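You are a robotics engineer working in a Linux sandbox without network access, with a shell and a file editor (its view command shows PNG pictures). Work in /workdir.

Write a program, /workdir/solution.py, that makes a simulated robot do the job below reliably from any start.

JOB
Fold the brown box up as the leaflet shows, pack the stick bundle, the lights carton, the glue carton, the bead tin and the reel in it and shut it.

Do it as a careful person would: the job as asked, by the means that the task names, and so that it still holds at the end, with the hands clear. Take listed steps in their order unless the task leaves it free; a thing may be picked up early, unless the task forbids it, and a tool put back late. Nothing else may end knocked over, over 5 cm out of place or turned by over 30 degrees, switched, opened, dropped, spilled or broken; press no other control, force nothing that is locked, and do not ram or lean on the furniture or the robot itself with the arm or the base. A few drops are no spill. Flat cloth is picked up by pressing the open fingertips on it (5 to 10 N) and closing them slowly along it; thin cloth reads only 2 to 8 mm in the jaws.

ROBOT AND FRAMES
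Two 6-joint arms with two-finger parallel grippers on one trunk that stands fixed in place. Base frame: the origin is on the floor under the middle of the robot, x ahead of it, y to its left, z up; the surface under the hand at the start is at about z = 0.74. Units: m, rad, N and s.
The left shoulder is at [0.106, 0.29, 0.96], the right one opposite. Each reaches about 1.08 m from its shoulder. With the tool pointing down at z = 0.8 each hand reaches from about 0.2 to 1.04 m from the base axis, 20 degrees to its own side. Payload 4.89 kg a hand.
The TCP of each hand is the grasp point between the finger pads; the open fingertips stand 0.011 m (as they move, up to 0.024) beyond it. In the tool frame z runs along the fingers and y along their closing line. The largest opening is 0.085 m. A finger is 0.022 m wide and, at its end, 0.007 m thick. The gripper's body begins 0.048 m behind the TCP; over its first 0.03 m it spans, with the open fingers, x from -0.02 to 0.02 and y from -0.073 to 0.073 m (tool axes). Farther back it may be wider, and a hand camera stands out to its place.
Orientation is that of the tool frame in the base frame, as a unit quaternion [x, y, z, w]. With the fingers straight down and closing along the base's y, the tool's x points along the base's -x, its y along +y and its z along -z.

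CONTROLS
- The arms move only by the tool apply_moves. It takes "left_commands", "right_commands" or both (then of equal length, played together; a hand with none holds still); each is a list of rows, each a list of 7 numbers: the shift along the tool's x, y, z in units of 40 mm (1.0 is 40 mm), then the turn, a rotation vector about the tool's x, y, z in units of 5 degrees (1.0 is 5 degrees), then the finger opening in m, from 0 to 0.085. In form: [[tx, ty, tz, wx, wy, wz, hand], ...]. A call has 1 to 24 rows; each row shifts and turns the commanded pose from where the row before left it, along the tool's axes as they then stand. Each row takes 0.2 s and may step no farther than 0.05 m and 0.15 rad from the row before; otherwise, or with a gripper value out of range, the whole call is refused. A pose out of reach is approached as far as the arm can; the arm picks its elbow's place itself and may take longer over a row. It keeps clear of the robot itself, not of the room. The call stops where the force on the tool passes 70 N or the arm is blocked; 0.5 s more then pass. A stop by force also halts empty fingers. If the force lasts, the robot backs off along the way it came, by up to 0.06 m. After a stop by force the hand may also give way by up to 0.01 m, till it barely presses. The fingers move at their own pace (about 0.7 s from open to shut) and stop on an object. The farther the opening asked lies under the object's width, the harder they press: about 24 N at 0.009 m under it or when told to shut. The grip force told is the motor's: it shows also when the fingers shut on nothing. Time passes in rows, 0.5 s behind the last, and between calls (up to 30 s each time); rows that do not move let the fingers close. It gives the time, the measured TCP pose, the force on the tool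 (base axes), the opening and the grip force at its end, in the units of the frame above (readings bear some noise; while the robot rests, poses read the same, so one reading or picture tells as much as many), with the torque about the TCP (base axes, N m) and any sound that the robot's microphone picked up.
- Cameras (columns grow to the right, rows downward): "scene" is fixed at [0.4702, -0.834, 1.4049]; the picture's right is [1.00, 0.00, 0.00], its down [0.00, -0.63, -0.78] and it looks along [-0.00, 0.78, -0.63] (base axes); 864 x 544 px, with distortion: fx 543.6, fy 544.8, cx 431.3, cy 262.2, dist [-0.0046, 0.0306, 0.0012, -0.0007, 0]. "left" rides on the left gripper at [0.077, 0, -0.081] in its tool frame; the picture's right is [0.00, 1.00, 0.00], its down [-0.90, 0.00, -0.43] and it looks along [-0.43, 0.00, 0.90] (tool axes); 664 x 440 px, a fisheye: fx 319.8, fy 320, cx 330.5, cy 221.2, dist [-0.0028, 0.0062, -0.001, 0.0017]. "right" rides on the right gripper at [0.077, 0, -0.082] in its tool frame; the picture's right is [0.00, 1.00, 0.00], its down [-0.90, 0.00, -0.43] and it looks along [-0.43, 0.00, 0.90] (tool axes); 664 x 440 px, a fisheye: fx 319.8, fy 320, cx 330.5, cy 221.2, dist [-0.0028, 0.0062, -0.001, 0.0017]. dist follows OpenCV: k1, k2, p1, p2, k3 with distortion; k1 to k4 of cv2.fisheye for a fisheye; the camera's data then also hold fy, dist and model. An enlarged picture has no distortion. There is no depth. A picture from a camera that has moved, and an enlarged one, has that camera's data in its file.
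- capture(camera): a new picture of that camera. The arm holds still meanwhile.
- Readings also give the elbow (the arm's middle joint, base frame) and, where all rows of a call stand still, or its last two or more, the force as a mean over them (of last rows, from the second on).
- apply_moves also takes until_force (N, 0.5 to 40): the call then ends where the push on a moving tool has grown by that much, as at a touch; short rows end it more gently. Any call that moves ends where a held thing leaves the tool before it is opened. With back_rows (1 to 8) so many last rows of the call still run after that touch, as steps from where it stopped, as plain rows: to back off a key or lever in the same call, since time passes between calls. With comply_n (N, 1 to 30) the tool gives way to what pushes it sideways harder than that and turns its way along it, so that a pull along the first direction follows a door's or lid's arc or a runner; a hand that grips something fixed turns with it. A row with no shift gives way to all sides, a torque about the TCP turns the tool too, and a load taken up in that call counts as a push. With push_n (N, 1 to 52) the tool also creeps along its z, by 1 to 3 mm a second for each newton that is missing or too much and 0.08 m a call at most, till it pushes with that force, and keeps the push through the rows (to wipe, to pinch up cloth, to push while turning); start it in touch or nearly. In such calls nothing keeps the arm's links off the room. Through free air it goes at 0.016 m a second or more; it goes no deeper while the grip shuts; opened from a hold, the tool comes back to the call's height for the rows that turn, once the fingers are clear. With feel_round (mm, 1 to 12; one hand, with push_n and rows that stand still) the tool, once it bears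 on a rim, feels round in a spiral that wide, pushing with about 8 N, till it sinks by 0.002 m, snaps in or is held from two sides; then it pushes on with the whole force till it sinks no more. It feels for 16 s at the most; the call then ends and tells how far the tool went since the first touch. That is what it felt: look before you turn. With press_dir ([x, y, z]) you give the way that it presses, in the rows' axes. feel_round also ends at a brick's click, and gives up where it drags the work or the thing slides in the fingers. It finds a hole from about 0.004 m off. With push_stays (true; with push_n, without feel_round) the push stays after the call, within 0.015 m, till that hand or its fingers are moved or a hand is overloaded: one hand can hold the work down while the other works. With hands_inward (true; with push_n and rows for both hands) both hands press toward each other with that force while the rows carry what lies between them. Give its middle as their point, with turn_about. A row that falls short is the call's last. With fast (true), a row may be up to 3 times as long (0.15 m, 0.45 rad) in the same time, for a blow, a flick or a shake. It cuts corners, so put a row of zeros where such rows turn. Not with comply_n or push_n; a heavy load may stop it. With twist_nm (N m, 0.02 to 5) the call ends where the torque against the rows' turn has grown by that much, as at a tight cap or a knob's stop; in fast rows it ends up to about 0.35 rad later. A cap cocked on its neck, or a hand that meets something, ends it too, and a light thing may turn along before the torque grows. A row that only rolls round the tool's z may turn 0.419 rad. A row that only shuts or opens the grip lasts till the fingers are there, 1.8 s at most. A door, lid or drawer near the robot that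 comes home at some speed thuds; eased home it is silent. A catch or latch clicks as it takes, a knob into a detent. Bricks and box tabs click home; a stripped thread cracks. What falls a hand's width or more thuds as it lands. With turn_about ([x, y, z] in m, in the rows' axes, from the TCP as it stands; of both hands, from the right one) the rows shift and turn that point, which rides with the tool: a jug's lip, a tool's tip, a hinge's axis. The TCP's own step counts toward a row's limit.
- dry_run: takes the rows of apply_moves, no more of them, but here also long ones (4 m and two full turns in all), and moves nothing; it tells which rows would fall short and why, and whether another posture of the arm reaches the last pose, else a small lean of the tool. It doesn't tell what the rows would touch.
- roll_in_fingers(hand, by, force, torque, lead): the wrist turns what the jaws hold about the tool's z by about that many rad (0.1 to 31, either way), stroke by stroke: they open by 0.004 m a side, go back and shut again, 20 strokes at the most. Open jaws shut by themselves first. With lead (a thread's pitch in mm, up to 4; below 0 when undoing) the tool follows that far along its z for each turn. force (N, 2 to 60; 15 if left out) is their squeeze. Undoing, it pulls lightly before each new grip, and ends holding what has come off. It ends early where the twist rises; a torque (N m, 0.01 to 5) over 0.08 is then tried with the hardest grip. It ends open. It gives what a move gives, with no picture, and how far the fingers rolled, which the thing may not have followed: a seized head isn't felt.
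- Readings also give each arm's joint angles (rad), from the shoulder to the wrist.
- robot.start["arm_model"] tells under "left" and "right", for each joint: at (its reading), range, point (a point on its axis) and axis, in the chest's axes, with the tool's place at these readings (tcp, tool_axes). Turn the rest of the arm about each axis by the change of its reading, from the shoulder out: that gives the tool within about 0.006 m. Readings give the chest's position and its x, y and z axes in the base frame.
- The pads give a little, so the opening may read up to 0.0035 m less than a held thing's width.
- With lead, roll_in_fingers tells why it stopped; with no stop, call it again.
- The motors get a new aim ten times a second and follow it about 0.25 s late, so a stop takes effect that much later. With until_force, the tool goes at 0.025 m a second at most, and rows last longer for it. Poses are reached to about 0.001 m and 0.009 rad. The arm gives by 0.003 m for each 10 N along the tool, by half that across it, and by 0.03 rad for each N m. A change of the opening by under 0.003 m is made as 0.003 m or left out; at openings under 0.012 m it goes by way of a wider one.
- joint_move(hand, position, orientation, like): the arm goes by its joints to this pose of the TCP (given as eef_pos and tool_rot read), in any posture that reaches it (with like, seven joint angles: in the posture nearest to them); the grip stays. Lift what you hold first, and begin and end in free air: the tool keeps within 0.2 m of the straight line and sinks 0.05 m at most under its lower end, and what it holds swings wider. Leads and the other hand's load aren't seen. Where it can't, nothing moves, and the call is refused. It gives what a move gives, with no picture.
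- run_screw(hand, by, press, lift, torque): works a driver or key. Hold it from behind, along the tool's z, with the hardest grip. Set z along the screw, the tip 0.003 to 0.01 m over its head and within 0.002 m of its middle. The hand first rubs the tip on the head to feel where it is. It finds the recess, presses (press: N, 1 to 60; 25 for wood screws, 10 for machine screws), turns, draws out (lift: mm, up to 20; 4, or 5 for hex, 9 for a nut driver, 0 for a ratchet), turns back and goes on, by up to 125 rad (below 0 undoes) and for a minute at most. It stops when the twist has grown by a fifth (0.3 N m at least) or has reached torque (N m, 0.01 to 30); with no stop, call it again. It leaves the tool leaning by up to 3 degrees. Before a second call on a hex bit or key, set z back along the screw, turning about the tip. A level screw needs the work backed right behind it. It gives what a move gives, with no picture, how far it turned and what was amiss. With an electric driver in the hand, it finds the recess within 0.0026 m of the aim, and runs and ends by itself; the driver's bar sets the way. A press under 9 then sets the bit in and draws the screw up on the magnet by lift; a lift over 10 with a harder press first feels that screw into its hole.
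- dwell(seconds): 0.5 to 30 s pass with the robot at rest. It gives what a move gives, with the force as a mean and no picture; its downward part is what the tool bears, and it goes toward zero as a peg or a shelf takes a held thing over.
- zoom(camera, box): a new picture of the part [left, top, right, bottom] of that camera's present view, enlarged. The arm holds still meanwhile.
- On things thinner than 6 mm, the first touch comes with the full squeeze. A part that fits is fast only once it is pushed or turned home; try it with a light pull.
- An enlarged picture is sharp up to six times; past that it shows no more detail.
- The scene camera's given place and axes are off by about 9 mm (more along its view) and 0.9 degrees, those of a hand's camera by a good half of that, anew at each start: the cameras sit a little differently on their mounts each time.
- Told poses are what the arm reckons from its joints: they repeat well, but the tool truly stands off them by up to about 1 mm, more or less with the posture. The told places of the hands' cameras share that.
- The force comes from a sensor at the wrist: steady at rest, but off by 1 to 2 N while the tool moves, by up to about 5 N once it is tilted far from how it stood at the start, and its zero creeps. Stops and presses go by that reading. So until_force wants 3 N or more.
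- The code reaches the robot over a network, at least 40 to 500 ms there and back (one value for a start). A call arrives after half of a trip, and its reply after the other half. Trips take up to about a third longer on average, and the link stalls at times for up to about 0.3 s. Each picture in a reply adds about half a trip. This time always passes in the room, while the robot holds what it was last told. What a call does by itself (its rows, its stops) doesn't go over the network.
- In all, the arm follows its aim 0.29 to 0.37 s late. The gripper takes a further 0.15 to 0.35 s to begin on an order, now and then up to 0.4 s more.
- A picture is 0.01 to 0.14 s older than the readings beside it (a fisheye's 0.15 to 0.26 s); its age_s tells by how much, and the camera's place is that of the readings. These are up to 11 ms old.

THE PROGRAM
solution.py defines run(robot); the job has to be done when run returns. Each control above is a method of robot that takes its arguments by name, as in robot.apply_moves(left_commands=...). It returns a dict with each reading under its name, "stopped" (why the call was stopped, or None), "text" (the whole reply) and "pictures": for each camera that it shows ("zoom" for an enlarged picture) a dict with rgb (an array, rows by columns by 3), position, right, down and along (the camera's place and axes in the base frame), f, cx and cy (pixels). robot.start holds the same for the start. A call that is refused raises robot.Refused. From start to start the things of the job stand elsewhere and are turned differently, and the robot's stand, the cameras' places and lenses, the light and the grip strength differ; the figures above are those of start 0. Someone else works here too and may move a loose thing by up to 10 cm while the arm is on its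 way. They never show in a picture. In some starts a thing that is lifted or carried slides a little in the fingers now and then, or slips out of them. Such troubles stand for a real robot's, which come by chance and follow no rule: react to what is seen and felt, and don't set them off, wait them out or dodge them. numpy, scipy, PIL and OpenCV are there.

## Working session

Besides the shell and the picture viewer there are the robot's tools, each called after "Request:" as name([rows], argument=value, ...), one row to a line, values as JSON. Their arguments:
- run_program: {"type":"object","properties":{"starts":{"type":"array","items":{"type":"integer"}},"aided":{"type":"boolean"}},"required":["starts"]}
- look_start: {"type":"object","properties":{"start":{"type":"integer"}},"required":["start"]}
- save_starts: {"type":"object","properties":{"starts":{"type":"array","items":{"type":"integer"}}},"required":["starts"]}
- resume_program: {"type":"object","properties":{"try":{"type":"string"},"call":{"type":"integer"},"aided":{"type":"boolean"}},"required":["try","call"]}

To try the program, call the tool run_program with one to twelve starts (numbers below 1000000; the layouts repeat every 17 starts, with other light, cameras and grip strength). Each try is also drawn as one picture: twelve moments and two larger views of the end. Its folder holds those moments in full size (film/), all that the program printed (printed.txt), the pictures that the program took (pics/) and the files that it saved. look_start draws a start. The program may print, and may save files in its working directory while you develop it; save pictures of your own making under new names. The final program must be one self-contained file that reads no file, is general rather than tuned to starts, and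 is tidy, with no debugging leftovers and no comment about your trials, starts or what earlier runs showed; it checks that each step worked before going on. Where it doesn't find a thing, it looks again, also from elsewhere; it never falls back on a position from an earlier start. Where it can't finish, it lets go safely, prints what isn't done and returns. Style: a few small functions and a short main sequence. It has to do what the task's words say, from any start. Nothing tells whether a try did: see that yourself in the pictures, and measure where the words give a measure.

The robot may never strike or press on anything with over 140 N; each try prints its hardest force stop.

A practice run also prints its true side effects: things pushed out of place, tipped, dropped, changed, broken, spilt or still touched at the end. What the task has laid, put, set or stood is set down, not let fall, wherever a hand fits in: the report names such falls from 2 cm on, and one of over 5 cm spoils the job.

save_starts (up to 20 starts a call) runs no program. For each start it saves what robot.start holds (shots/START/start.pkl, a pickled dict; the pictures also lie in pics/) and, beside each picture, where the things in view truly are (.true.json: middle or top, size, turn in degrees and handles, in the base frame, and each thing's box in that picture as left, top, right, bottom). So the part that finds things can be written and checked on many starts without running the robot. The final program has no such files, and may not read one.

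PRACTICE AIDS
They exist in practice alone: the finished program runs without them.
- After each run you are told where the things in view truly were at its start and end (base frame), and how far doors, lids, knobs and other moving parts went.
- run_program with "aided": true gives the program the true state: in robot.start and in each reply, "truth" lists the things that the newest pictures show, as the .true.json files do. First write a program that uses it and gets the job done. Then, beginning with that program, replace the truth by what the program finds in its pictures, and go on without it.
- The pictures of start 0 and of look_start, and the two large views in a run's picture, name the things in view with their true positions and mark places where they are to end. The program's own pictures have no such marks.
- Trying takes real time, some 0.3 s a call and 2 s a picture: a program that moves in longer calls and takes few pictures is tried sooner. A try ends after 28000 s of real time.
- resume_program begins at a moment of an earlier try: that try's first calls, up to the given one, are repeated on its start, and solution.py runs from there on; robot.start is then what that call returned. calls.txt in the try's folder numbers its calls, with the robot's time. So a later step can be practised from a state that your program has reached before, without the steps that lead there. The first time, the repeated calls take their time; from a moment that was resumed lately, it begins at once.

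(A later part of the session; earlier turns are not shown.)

```bash
cd /workdir && cat src/30_scene.py src/35_room.py; cat dev/build.sh dev/main.py dev/devlib.py dev/x4.py dev/last.sh
```

```text
# ---------------------------------------------------------------- the workplace

TABLE = rectangle(-400, 400, -655, 655)
TRAY = rectangle(-95, 95, -150, 150)
LEAFLET_DRAWINGS = ((100, 43, 53, 32), (-100, 41, 37, 30), (-152, 121, 45, 27), (54, 120, 30, 26), (149, 190, 42, 17))


def locate(views, layer, template, angles, cell=8):
    """Searches the whole workplace coarsely, then finely round the best place."""
    frame, _ = search(views, layer, *template, on_table(650, -50, 0), 72 * cell, cell, angles)
    return search(views, layer, *template, frame, 30, 3, np.arange(-4, 4.1, 0.5))


def table_template():
    points, weights = straddling(*border(TABLE, 40), 12)
    near = points[:, 0] < 100
    return points[near], -weights[near]


def leaflet_template():
    """Points in and around the brown drawings of the leaflet, which leans back from its foot at x = 0."""
    points, weights = [], []
    for y, z, half_width, half_height in LEAFLET_DRAWINGS:
        for size, weight in ((0.6, 1), (1.45, -1)):
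            for angle in range(0, 360, 45):
                height = 10 * round((z + size * half_height * sin(angle)) / 10)
                points.append((0.577 * height, y + size * half_width * cos(angle), height))
                weights.append(weight)
    return points, weights


def blank_template():
    points, normals = (np.concatenate(parts) for parts in zip(*(border(p[3], 20) for p in PANELS.values())))
    outer = [all(cv2.pointPolygonTest(np.float32(p[3]), tuple(point[:2]), False) < 0 for p in PANELS.values())
             for point in points + 10 * normals]
    return straddling(points[outer], normals[outer], 10)


def survey(arms):
    """Finds the table, the leaflet, the tray and the flat box; looks from elsewhere if one of them stays unclear."""
    wanted = {"table": ("tan", table_template(), range(-88, 90, 2)),
              "leaflet": ("tan", leaflet_template(), range(-80, 81, 4)),
              "tray": ("green", straddling(*border(TRAY, 25), 12), range(-90, 90, 5)),
              "box": ("tan", blank_template(), range(-80, 81, 3))}
    views = []
    for x, y in ((430, 280), (360, 200), (520, 360)):
        for tilt in (10, -30):
            arms.travel(**{h: (pose((x, y * SIDES[h], 1200), leaned(0, tilt)), 0.0) for h in HANDS})
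            views += [snap(arms, h) for h in HANDS]
        found = {name: locate(views, *how) for name, how in wanted.items()}
        log({k: (F[:2, 3].round(), round(heading(F), 1), round(float(q), 2)) for k, (F, q) in found.items()})  # dev
        unclear = [name for name, (_, score) in found.items() if score < 0.35]
        if not unclear:
            return {name: frame for name, (frame, _) in found.items()}
    raise Failed("could not find the " + " or the ".join(unclear))


def holder(hand, x, y, lean):
    """Where and how a hand holds the box down: leaning to its own side, camera outward."""
    side = SIDES[hand]
    return hand, (x, y, CARD), leaned(-lean * side, 0, -90 * side)


def steps():
    """The steps in their order; for each the holding hand's pose, then the other poses that need most room."""
    table = {}
    for side in (1, -1):
        table["side", side] = [holder("left", -45 * side, 35, 35), ("right", (150.8 * side, 35, 0), DOWN)]
    for side, end in ((-1, 1), (-1, -1), (1, -1), (1, 1)):
        hand, other = HANDS[::end]
        table["ear", side, end] = [holder(other, 0, -25 * end, 22), (hand, (112 * side, 120 * end, 15), leaned(0, 5 * side)),
                                   (hand, (60 * side, 124 * end, 9), leaned(-12 * end, 12 * side))]
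    table["front"] = [holder("right", 0, -20, 30), ("left", (0, 212, 0), leaned(yaw=-90))]
    table["back"] = [holder("left", 0, 25, 20), ("right", (0, -361, 0), leaned(yaw=90)),
                     ("right", (0, -340, 60), leaned(32, 0, 90))]
    table["wing", 1] = [("left", (-25, -230, CARD), leaned(-22, -25)), ("right", (137.4, -235, 0), DOWN)]
    table["wing", -1] = [holder("left", 35, -195, 27), ("right", (-137.4, -225, 0), DOWN)]
    table["flap"] = [holder("left", 0, -195, 27), ("right", (0, -361, 0), leaned(yaw=90))]
    table["pack"] = [("left", (0, -63, 10), DOWN), ("left", (22, -22, 10), leaned(yaw=-90))]
    table["shut"] = [("left", (0, 88, 47), leaned(-40, 0, -90)), ("left", (0, 50, 53), leaned(-8, 0, -90)),
                     ("right", (0, -380, 60), leaned(35))]
    return table


STEPS = steps()


def outside(frame, boxes, points, low, high):
    """How far points of the box's frame lie outside a rectangle of another frame, for many places of the box."""
    relative = np.linalg.inv(frame) @ boxes
    local = points @ np.swapaxes(relative[..., :2, :3], -1, -2) + relative[..., None, :2, 3]
    return np.maximum(low - local, local - high).max(-1)


def clearance(place, boxes, points, radius):
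    """The least gap between balls that ride with the box and the leaflet or the filled tray."""
    points = np.asarray(points, float)
    foot = np.c_[0.577 * np.maximum(points[:, 2] - 0.5 * radius, 0), np.full(len(points), -210)]
    tray = outside(place["tray"], boxes, points, TRAY[0], TRAY[2]) + 1000 * (points[:, 2] - radius > 35)
    return np.minimum(outside(place["leaflet"], boxes, points, foot, (193, 210)), tray).min(-1) - radius


def support(place, boxes, points):
    return -outside(place["table"], boxes, np.asarray(points, float), TABLE[0], TABLE[2]).max(-1)


def reach_margin(hand, matrix):
    radius, stretch, twist = posture(hand, matrix)
    return np.min([radius - 275, 812 - posture(hand, pose((0, 0, 100)) @ matrix)[1], 3 * (172 - abs(twist))], 0)


def room_to_lie(place, boxes, angles):
    places = folded(np.eye(4), {**angles, "base": 0, "back": 0})
    outline = np.concatenate([carry(places[name], np.r_[np.c_[panel[3], np.zeros(len(panel[3]))], border(panel[3], 25)[0]])
                              for name, panel in PANELS.items() if name[0] != "tab" and name not in ("base", "rim")])
    return np.minimum(clearance(place, boxes, outline, 0), support(place, boxes, [(-70, 70, 0), (70, 70, 0), (0, -200, 0)]))


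def room_to_work(place, boxes, step):
    margins = []
    for hand, point, rotation in STEPS[step]:
        margins.append(reach_margin(hand, boxes @ tips(np.eye(4), point, rotation, 0)[0]))
        margins.append(clearance(place, boxes, [point + rotation @ (0, y, 0) for y in (-15, 15)], 13))
        margins.append(clearance(place, boxes, [point + rotation @ (x, 0, -122) for x in (-15, 65)], 40))
        if point[2] == 0:
            margins.append(support(place, boxes, [point + rotation @ (0, y, 0) for y in (-21, 21)]))
    return np.min(margins, 0)


def best_place(place, frame, angles, step):
    """A place for the box that has room for this step, serves the next ones too and is not far off."""
    turns = np.arange(-45, 46, 5.0) if angles.get("back", 0) < 10 else np.zeros(1)
    x, y, turn = np.meshgrid(np.arange(-200, 201, 10.0), np.arange(-200, 201, 10.0), turns, indexing="ij")

    def moved(x, y, turn):
        spin = pose(rotation=rot("z", 90)) - np.diag([0, 0, 1, 1])
        matrix = np.multiply.outer(cos(turn), np.diag([1, 1, 0, 0])) + np.multiply.outer(sin(turn), spin) + np.diag([0, 0, 1, 1])
        matrix[..., 0, 3], matrix[..., 1, 3] = x, y
        return frame @ matrix
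    boxes, order = moved(x, y, turn), list(STEPS)
    lying = room_to_lie(place, boxes, angles)
    score = -0.05 * np.hypot(x, y) - 0.2 * abs(turn) - 8 * (np.hypot(x, y) + abs(turn) > 0) - 8 * (turn != 0)
    for later, name in enumerate(order[order.index(step):]):
        margin = np.clip(np.minimum(lying, room_to_work(place, boxes, name)), -60, 14)
        score += 4 * margin + 8 * np.minimum(margin - 4, 0) if later == 0 else 0.3 * 0.8 ** later * margin
        if step == "back":
            score += 2 * np.minimum(margin.max((0, 1)), 10)
    parts = np.linspace(0, 1, 8)
    for k in np.argsort(-score, None):
        way = room_to_lie(place, moved(parts * x.flat[k], parts * y.flat[k], parts * turn.flat[k]), angles)
        if way.min() >= min(way[0], 3) - 1:
            return boxes.reshape(-1, 4, 4)[k]


def press_down(arms, depth, **waypoints):
    """Lands fingertips on the card; a touch on the way down means that the box is not where it was seen."""
    arms.travel(**{h: shifted(w, (0, 0, 65)) for h, w in waypoints.items()})
    if arms.go(touch=8, **{h: shifted(w, (0, 0, 7)) for h, w in waypoints.items()}):
        raise Failed("the box was not where it had been seen")
    arms.go(step=5, **{h: shifted(w, (0, 0, -depth)) for h, w in waypoints.items()})


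def slide(box, goal):
    """Drags the box under lightly pressing fingertips; the second hand, on the lid, turns it."""
    spots = {"left": (0, 15, CARD), "right": (0, -235, CARD)} if box.angles["back"] < 10 else {"left": (0, 0, CARD)}
    press_down(box.arms, 3.2, **{h: within_reach(h, box.frame, spot) for h, spot in spots.items()})
    start, turn = box.frame, heading(goal) - heading(box.frame)
    frames = [on_table(*(start[:2, 3] + part * (goal - start)[:2, 3]), heading(start) + part * turn)
              for part in np.linspace(0.2, 1.06, 5)]
    box.arms.go(step=10, **{h: [shifted(within_reach(h, frame, spot), (0, 0, -3.2)) for frame in frames]
                            for h, spot in spots.items()})
    box.frame = goal
    box.arms.go(step=10, **{h: shifted(box.arms.aim[h], (0, 0, 20)) for h in spots})
    box.park(*spots)
    box.look("right")


def make_room(box, place, step):
    """Slides the box to where the step has room, if it lacks that where the box lies."""
    def room(frame):
        return min(room_to_lie(place, frame, box.angles), room_to_work(place, frame, step))
    if room(box.frame) >= 6 and step != "back":
        return
    goal = best_place(place, box.frame, box.angles, step)
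    log("room", step, round(room(box.frame)), "->", goal[:2, 3].round(), round(heading(goal)), round(room(goal)))  # dev
    for _ in range(5):
        off = np.linalg.norm(goal[:2, 3] - box.frame[:2, 3])
        if off < 3 or off < 25 and room(box.frame) >= min(6, room(goal) - 3) and abs(heading(goal) - heading(box.frame)) < 4:
            return
        box.park("right")
        slide(box, goal)
        if box.angles["back"] >= 10:
            goal = best_place(place, box.frame, box.angles, step)
#!/bin/bash
# usage: build.sh "stages" [main] [run look#]   (dev build: drops '# final' lines)
cd /workdir; (cat src/[0-8]*.py | grep -v '# final$'; cat dev/devlib.py; echo "STAGES='$1'"
[ -n "$3" ] && python3 dev/state.py $3 $4
cat ${2:-dev/main.py}) > solution.py; python3 -m py_compile solution.py

def persist(box, task, *args):
    for _ in range(3):
        try:
            log('==',args[1] if len(args)>1 else task.__name__,box.arms.reading['time_s'])
            return task(box, *args)
        except Failed as why:
            log('FAILED',why)
            box.park(*HANDS)
            box.look("right")
    raise Failed("gave up")
def run(robot):
    arms=Arms(robot); place=survey(arms); box=Box(arms,place['box']); pickle.dump(place,open('place.pkl','wb'))
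    try:
        box.park(*HANDS); box.look('right'); persist(box,make_room,place,('side',1))
        box.park('right'); persist(box,Box.calibrate)
        plan={'side':(lambda b,s:overfold(b,s,146),82,72),'ear':(fold_ear,86,60),'front':(fold_front,90,84),'back':(raise_back,40,22),'wing':(lambda b,s:overfold(b,s,160),93,87),'flap':(lambda b,s:overfold(b,s,100),56,45)}
        for step in list(STEPS)[:int(STAGES)]:
            persist(box,fold,place,step,*plan[step if isinstance(step,str) else step[0]])
    except Failed as why: log('END',why)
    log('t',arms.reading['time_s'])

import pickle
np.set_printoptions(suppress=True,precision=1,linewidth=200)
LOG=open('log.txt','w')
def log(*a): print(*a,file=LOG,flush=True)
def truth(r): return {t['name']:t for t in r.get('truth') or []}
PIV={'brown box left side':(81.3,0),'brown box right side':(-81.3,0),'brown box front wall':(0,86.7),'brown box back wall':(0,-86.7)}
NAMES={'left side':('side',1),'right side':('side',-1),'left front ear':('ear',1,1),'left back ear':('ear',1,-1),'right front ear':('ear',-1,1),'right back ear':('ear',-1,-1),
 'front wall':'front','wall top':'rim','inner wall':'inner','back wall':'back','lid':'lid','lid flap':'flap','left lid wing':('wing',1),'right lid wing':('wing',-1)}
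nm=lambda st: st if isinstance(st,str) else st[0][0]+''.join('+' if k>0 else '-' for k in st[1:])
LAST={'n':0,'all':[]}
def true_frame(T):
    b=T['brown box']; P=[(0,0)]; Q=[b['centre'][:2]]; c=cos(b['tilt'])
    for k,p in PIV.items():
        if k in T: P.append(p); Q.append(T[k]['pivot'][:2])
    P=np.array(P,float); P[:,1]=(P[:,1]+86.7)*c-86.7; Q=np.array(Q)*1000; y=(b['yaw']%360)-180
    def res(x): return np.r_[(P@rot('z',x[2])[:2,:2].T+x[:2]-Q).ravel(),x[2]-y]
    return on_table(*least_squares(res,[*Q[0],y]).x)
def note_truth(r,hand):
    LAST['T']=truth(r); LAST['n']+=1; LAST['hand']=hand; LAST['all'].append(LAST['T'])
    pickle.dump(LAST['all'],open('truths.pkl','wb'))
def note_look(box,F,A,n):
    T=LAST['T']; s=f"  look#{LAST['n']}{LAST['hand'][0]} n={n} {F[0,3]:.0f},{F[1,3]:.0f},{heading(F):.1f}"
    pickle.dump((box.frame,box.angles,F,A,box.arms.mounts),open(f"look{LAST['n']}.pkl",'wb'))
    if 'brown box' in T:
        E=np.linalg.inv(true_frame(T))@F; s+=f" err {E[0,3]:.1f},{E[1,3]:.1f},{heading(E):.1f}"
        tr={NAMES[k[10:]]:v['now'] for k,v in T.items() if 'now' in v and k[10:] in NAMES}; tr['base']=T['brown box']['tilt']
        if 'back' in tr: tr['back']-=tr['base']
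        s+=' '+' '.join(f"{nm(k)}:{A[k]:.0f}/{v:.0f}" for k,v in tr.items() if abs(A[k]-v)>3 or abs(A[k]-box.angles[k])>6)
    else: s+=' '+' '.join(f"{nm(k)}:{v:.0f}" for k,v in A.items() if abs(v-box.angles[k])>6)
    log(s)
def show(A,B,tag,hands=HANDS,quiet=False):
    r=A.reading; s=f"  {tag}"
    for h in hands:
        m=np.linalg.inv(B)@A.tcp(h); w=A.opening(h)
        s+=f" | {h[0]} tip={np.round((m[:3,3]+m[:3,2]*tip_length(w)),1)} F={np.round(B[:3,:3].T@A.force(h),1)} w={w:.1f}"
    snd=[l[:100] for l in r['text'].split('\n') if l.startswith('heard')]
    if snd or not quiet: log(s,snd or '')

TRACE=[False]
def trace(A,B,tag,hands=('left',),cam='left'):
    if not TRACE[0]: return
    show(A,B,tag,hands); T=truth(A.robot.capture(camera=cam))
    log('       ',' '.join(f"{nm(NAMES[k[10:]])}:{v['now']:.0f}" for k,v in T.items() if 'now' in v and k[10:] in NAMES and abs(v['now'])>1 and (TRACE[0] is True or NAMES[k[10:]] in TRACE[0])))
def restore(robot,state):
    arms=Arms(robot); F,A,M,place=state; box=Box(arms,np.array(F)); box.angles=A; arms.mounts[:]=M
    if A['back']>10: arms.travel_height=970
    for h in HANDS:
        if arms.opening(h)<2: arms.aim[h]=(arms.aim[h][0],0.0)
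    return arms,box,{k:np.array(v) for k,v in place.items()}
def run(robot):
    arms,box,place=restore(robot,STATE); TRACE[0]=('front','rim','inner',('ear',-1,1),('side',-1),('side',1))
    T=truth(robot.capture(camera='left')); box.frame=true_frame(T)@pose((0,float(STAGES),0))
    arms.aim['right']=shifted(arms.aim['right'],(0,0,0))
    try: roll_front(box); lock_front(box)
    except Failed as why: log(why)
    arms.go(left=[(arms.aim["left"][0], 30.0)] * 4); arms.rise('left'); trace(arms,box.frame,'end')
#!/bin/bash
# usage: last.sh [npics] [cols] [width]
d=$(ls -d /workdir/runs/* | tail -1); cat $d/log.txt
[ -n "$1" ] && python3 /workdir/dev/mont.py /workdir/dev/m.png ${2:-3} ${3:-500} $(ls $d/pics/*.png | grep -v /000_ | tail -$1)
true
```

```bash
cd /workdir && cat dev/fold_run031.py; ls runs
```

```text
# ---------------------------------------------------------------- folding

CARD = 3.0
SIDE_X, WALL_Y, EAR_Y = 81.3, 86.7, 83.2


def hold(arms, box, hand, x, y, opening=70.0, camera_up=True, lean=35):
    """Press the base on the table, with the hand leaning away to its own side."""
    side = 1 if hand == "left" else -1
    rotation = rot("x", -lean * side) @ rot("z", 90 * side * (1 if camera_up else -1)) @ DOWN
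    arms.go(**{hand: arms.over(hand, tips(box, (x, y, 22), rotation, opening))})
    arms.go(step=5, **{hand: tips(box, (x, y, -4), rotation, opening)})


def withdraw(arms, hand, height=940.0):
    waypoint = arms.aim[hand]
    arms.go(step=20, **{hand: shifted(waypoint, (0, 0, max(0.0, height - waypoint[0][2, 3])))})


class Scoop:
    """Gets two fingers under a panel that lies flat, and swings it about its crease.

    The frame lies on the table under the crease, its x pointing from the free edge to the crease."""

    def __init__(self, arms, hand, frame, reach, opening, flip=False, most_lean=90):
        self.most_lean = most_lean
        self.arms, self.hand, self.frame, self.reach, self.opening = arms, hand, frame, reach, opening
        self.span = opening + 13
        self.sign = -1 if flip else 1

    def at(self, x, z, yaw=0.0, roll=0.0, lean=0.0, finger=0.0, depth=0.0, y=0.0):
        rotation = rot("z", -yaw) @ rot("x", roll) @ rot("y", -min(lean, self.most_lean)) @ rot("z", 90 - 90 * self.sign) @ DOWN
        point = (-11 * self.sign, finger * self.span / 2 * self.sign, -depth)
        return tips(self.frame, (x, y + (finger - 1) * self.span / 2, z), rotation, self.opening, point)

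    def on_arc(self, angle, radius=None, **how):
        radius = radius or self.reach
        return self.at(-radius * cos(angle) - 1.5 * sin(angle), 1.5 + radius * sin(angle) - 1.5 * cos(angle), **how)

    def go(self, path, step=6.0):
        self.arms.go(step=step, **{self.hand: path})

    def push(self):
        return -(self.frame[:3, 0] @ self.arms.force(self.hand))

    def get_under(self):
        """One finger drags the edge up by friction while the other stays low and swings in under it."""
        first = {"yaw": 4.0, "finger": 1}
        self.go(self.arms.over(self.hand, self.at(-self.reach - 7, 10, **first)), 40)
        self.go(self.at(-self.reach - 6, -0.8, **first), 4)
        idle, x = self.push(), -self.reach + 3.5
        for _ in range(4):
            self.go(self.at(x, -0.8, **first), 4)
            show(self.arms, self.frame, "edge", [self.hand])
            missing = 12 - (self.push() - idle)
            if missing < 2:
                break
            x += min(missing / 3, 2.5)
        roll = np.degrees(np.arcsin(7.5 / self.span))
        self.go([self.at(x, -0.8 + 7.5 * k / 2, roll=roll * k / 2, **first) for k in (1, 2)]
                + [self.at(x - 3, 8, yaw=-6, roll=roll, lean=6, finger=1)])
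        show(self.arms, self.frame, "under", [self.hand])
        self.frame = self.frame @ pose((x + self.reach - 5, 0, 0))
        low = {"finger": -1, "yaw": -10, "depth": 6}
        self.go([self.on_arc(np.degrees(height / self.reach), self.reach - over, roll=r, lean=lean, **low)
                 for height, over, r, lean in ((10, 4.5, roll, 13), (16, 4, roll, 22), (24, 3, 0, 27))])
        show(self.arms, self.frame, "lifted", [self.hand])
        peek(self.arms, [self.hand], "lifted")


def fold_side(arms, box, side):
    hold(arms, box, "left", -45 * side, 15, opening=0, camera_up=False)
    frame = box @ pose((side * SIDE_X, 15, 0), rot("z", 90 + 90 * side))
    scoop = Scoop(arms, "right", frame, 51.5, 30, flip=side > 0)
    scoop.get_under()
    scoop.go([scoop.on_arc(40, 49, lean=25, depth=7), scoop.on_arc(55, 50, lean=20, depth=10), scoop.on_arc(70, lean=18, depth=12)])
    show(arms, box, "70")
    scoop.go([scoop.on_arc(a, 40, lean=15) for a in (85, 100, 115, 128, 138, 146)], 8)
    show(arms, box, "top")
    peek(arms, ["right"], "held")
    arms.wait(12)
    scoop.go([scoop.on_arc(a, 40, lean=15) for a in (125, 105, 85, 65)], 10)
    withdraw(arms, "right")
    peek(arms, ["right"], "released")
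    withdraw(arms, "left")


def fold_ear(arms, box, hand, side, end):
    """Push an ear round with a fingertip, low down so that its side wall is not pushed over."""
    def at(angle, lift=0.0):
        along = np.array([-side * sin(angle), end * cos(angle), 0])
        normal = np.array([side * cos(angle), end * sin(angle), 0])
        lean = np.interp(angle, [20, 75, 110, 150], [12, 24, 24, 18])
        half = 11 * abs(normal[0]) + 9 * abs(normal[1])
        rotation = Rotation.from_rotvec(np.cross([0, 0, 1], normal) * lean, degrees=True).as_matrix() @ DOWN
        point = np.array([side * (SIDE_X + 1), end * EAR_Y, 5 + half * sin(lean) + lift])
        return tips(box, point + 44 * along + (CARD / 2 + half * cos(lean)) * normal, rotation, 0)
    arms.go(**{hand: arms.over(hand, at(-22, 12), 850)})
    arms.go(step=8, **{hand: [at(a) for a in range(-18, 31, 12)]})
    show(arms, box, "ear30", [hand]); peek(arms, [hand], "30")
    arms.go(step=8, **{hand: [at(a) for a in range(42, 151, 12)]})
    show(arms, box, "ear")
    peek(arms, [hand], "held")
    arms.wait(12)
    arms.go(step=12, **{hand: [at(a) for a in (135, 120, 105, 90, 75, 60)] + [at(60, 80)]})


def raise_front(arms, box):
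    scoop = Scoop(arms, "left", box @ pose((0, WALL_Y, 0), rot("z", -90)), 106.3, 30)
    scoop.get_under()
    scoop.go([scoop.on_arc(a, r, lean=lean, depth=depth) for a, r, lean, depth in
              ((22, 103, 27, 7), (35, 104, 25, 8), (50, 105, 22, 10), (70, 106, 18, 12))], 8)
    show(arms, box, "70"); peek(arms, ["left"], "70")
    scoop.go([scoop.on_arc(a, 92, lean=15) for a in (85, 95, 102)], 8)
    show(arms, box, "top"); peek(arms, ["left", "scene"], "held")
    arms.wait(5)
    scoop.go([scoop.on_arc(a, 92, lean=15) for a in (85, 70, 55, 42)], 10)
    peek(arms, ["left"], "released")


def roll_front(arms, box):
    """One finger leads the inner wall over the ears, the other backs the front wall; then they pinch."""
    def at(y, z, opening=44.0, lean=0.0):
        return tips(box, (-35, y, z), rot("y", -15) @ rot("x", -lean) @ DOWN, opening, (0, -opening / 2, 0))

    def on_wall(angle):
        return at(WALL_Y + 90 * cos(angle) + 10, 1.5 + 90 * sin(angle) - 2, lean=10)
    arms.go(left=arms.over("left", on_wall(38), 880))
    arms.go(step=10, left=[on_wall(a) for a in (50, 65, 80, 90)])
    arms.go(step=5, left=[at(y, z) for y, z in ((80, 94), (65, 88), (52, 77), (46, 61), (45, 45), (45, 35))])
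    show(arms, box, "rolled"); peek(arms, ["left"], "rolled")
    arms.go(step=2, left=[at(88 - opening, z, opening) for opening, z in ((36, 30), (28, 25), (20, 21), (14, 19))])
    show(arms, box, "closed"); peek(arms, ["left"], "closed")
    arms.go(left=[(at(78.5, 19, 9.5)[0], 6.0)] * 4)
    show(arms, box, "pinch"); peek(arms, ["left"], "pinch")


def lock_front(arms, box):
    """Press the wall top down so that the tabs go into their slots."""
    def at(y, z):
        return tips(box, (45, y, z), rot("y", 10) @ rot("x", 15) @ rot("z", 90) @ DOWN, 0)
    arms.go(step=20, right=shifted(arms.aim["right"], (0, 0, 70)))
    arms.go(right=[at(20, 110), at(81, 75), at(81, 62)])
    for z in range(54, 33, -2):
        arms.go(step=4, right=at(81, z))
        show(arms, box, f"z{z}"); peek(arms, ["left"])
        if arms.force("right")[2] > 42:
            break
    arms.go(step=15, right=[at(81, 80), at(-30, 160)])
    peek(arms, ["left"], "pressed")
    arms.go(left=[(arms.aim["left"][0], 30.0)] * 4)
    peek(arms, ["left", "scene"], "open")


LID_Y, FLAP_Y, WING_X, TUCK = -137.8, -300.8, 75.7, 42.3


def raise_back(arms, box):
    arms.go(left=arms.over("left", tips(box, (0, 83.3, 20), DOWN, 30)))
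    arms.go(left=[(arms.aim["left"][0], 0.0)] * 2)
    reach = TUCK - FLAP_Y - WALL_Y
    scoop = Scoop(arms, "right", box @ pose((0, -WALL_Y, 0), rot("z", 90)) @ pose((0, 15, 0)), reach, 30)
    scoop.get_under()
    scoop.go([scoop.on_arc(a, reach - 2, lean=lean, depth=depth) for a, lean, depth in
              ((10, 30, 10), (20, 32, 14), (30, 32, 16), (40, 30, 18), (50, 25, 18), (60, 20, 20), (70, 15, 20))], 15)
    show(arms, box, "70"); peek(arms, ["scene", "left"], "70")
    scoop.go([scoop.on_arc(a, reach - 22, lean=12) for a in (80, 90, 103)], 15)
    show(arms, box, "top"); peek(arms, ["scene", "left"], "held")
    arms.wait(12)
    scoop.go([scoop.on_arc(a, reach - 22, lean=12) for a in (90, 78, 66, 54)]
             + [scoop.on_arc(a, reach - 10, lean=30) for a in (45, 36)] + [scoop.on_arc(33, reach + 25, lean=30)], 20)
    peek(arms, ["scene", "left"], "released")
    arms.go(left=[(arms.aim["left"][0], 30.0)] * 2)


def on_lid(box, x, y, angle, rotation, height):
    """Closed fingertips at a height above the lid's outer face, the lid being raised by an angle."""
    place = box @ pose((0, -WALL_Y, 0), rot("x", -angle))
    return tips(box, carry(np.linalg.inv(box) @ place, (x, y + WALL_Y, height)), rotation, 0)


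def lay_lid(arms, box, hand, x, y, rotation):
    arms.go(**{hand: arms.over(hand, on_lid(box, x, y, 75, rotation, 10), 960)})
    arms.go(step=12, **{hand: [on_lid(box, x, y, a, rotation, 9) for a in (60, 45, 30, 15, 5)]})
    arms.go(step=5, **{hand: on_lid(box, x, y, 0, rotation, -9)})


def free_lid(arms, box, hand, x, y, rotation):
    arms.go(step=10, **{hand: [on_lid(box, x, y, a, rotation, 9) for a in (0, 15, 30, 45, 60, 75)]})


def crease_tuck(arms, hand, frame, flip, top):
    scoop = Scoop(arms, hand, frame, TUCK, 30, flip, 0)
    scoop.get_under()
    scoop.go([scoop.on_arc(48, TUCK - 2, lean=25, depth=7), scoop.on_arc(60, lean=20, depth=9), scoop.on_arc(72, lean=16, depth=10)]
             + [scoop.on_arc(a, 32, lean=15) for a in (*range(88, top, 16), top)])
    show(arms, frame, "top"); peek(arms, [hand, "scene"], "held")
    arms.wait(12)
    scoop.go([scoop.on_arc(a, 32, lean=15) for a in range(top - 20, int(0.6 * top) - 35, -15)], 10)


def shut(arms, box):
    """The right hand lowers the lid with one finger and backs the box with the other; the left tucks the flap in."""
    def finger(y, z, lean, opening, out=6.5, depth=0.0):
        return tips(box, (0, y, z), rot("x", lean) @ DOWN, opening, (0, opening / 2 + out, -depth))

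    def raised(angle, radius, lean, opening, *where):
        return finger(-WALL_Y - radius * cos(angle) - 1.5 * sin(angle), 1.5 + radius * sin(angle) - 1.5 * cos(angle),
                      lean, opening, *where)

    def lowered(angle, radius=75.5, lean=30):
        return finger(-WALL_Y + radius * sin(angle) - 1.5 * cos(angle), 52.6 + radius * cos(angle) + 1.5 * sin(angle),
                      lean, 85, 6.5 if angle + lean < 90 else 0)

    def front(y, z, lean, edge=-11):
        return tips(box, (0, y, z), rot("x", -lean) @ rot("z", -90) @ DOWN, 40, (edge, 0, 0))
    arms.go(left=arms.over("left", front(88.2, 69, 33, -4)))
    arms.go(step=5, left=front(88.2, 47, 33, -4))
    arms.go(right=arms.over("right", raised(15, 250, 35, 0, 12, 10), 960))
    arms.go(step=15, right=[raised(a, 214, 35, 0, 12, 20) for a in range(20, 71, 10)]
            + [raised(80, 195, 40, 30), raised(90, 185, 40, 60)])
    show(arms, box, "upright"); peek(arms, ["scene"], "upright")
    arms.go(step=10, right=[lowered(*at) for at in ((8, 115, 40), (16, 95, 38), (25, 80, 35), (35, 75, 32), (45,), (56,))])
    show(arms, box, "56"); peek(arms, ["scene", "left"], "56")
    arms.go(step=10, left=[front(100, 66, 33, -4), front(125, 75, 8)])
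    arms.go(step=5, right=[lowered(62), lowered(69)])
    show(arms, box, "69"); peek(arms, ["scene", "left"], "69")
    arms.go(step=6, left=[front(y, z, 8) for y, z in ((102, 75), (90, 66), (80, 62), (71, 61))])
    show(arms, box, "tucked"); peek(arms, ["scene", "left"], "tucked")
    arms.go(step=3, right=[lowered(76), lowered(80)], left=[front(72, 61, 8), front(76, 61, 12)])
    show(arms, box, "80"); peek(arms, ["scene", "left"], "80")
    arms.go(step=10, left=[front(90, 64, 12), front(90, 100, 8), front(50, 100, 8)])
    show(arms, box, "free"); peek(arms, ["scene", "left"], "free")
    for z in (70, 60, 55, 50):
        arms.go(step=6, left=front(50, z, 8))
        show(arms, box, f"z{z}"); peek(arms, ["left"])
    arms.go(step=10, right=shifted(arms.aim["right"], box[:3, :3] @ (0, -15, 30)))
    arms.go(right=shifted(arms.aim["right"], box[:3, :3] @ (0, -100, 100)))
    arms.wait(8)
    arms.go(step=10, left=[front(50, 100, 8), front(150, 200, 8)])
    for _ in range(4):
        peek(arms, ["left", "scene"])
        arms.wait(15)
002_start15
003_start10
004_start10
005_start10
006_start10
007_start10
008_start10
009_start10
010_start10
011_start10
012_start10
013_start10
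014_start10
015_start10
016_start10
017_start10
018_start10
019_start10
020_start10
021_start10
022_start10
023_start10
024_start10
025_start10
026_start10
027_start10
028_start10
029_start10
030_start10
031_start10
032_start10
033_start10
033_start11
033_start6
033_start9
034_start10
035_start10
```

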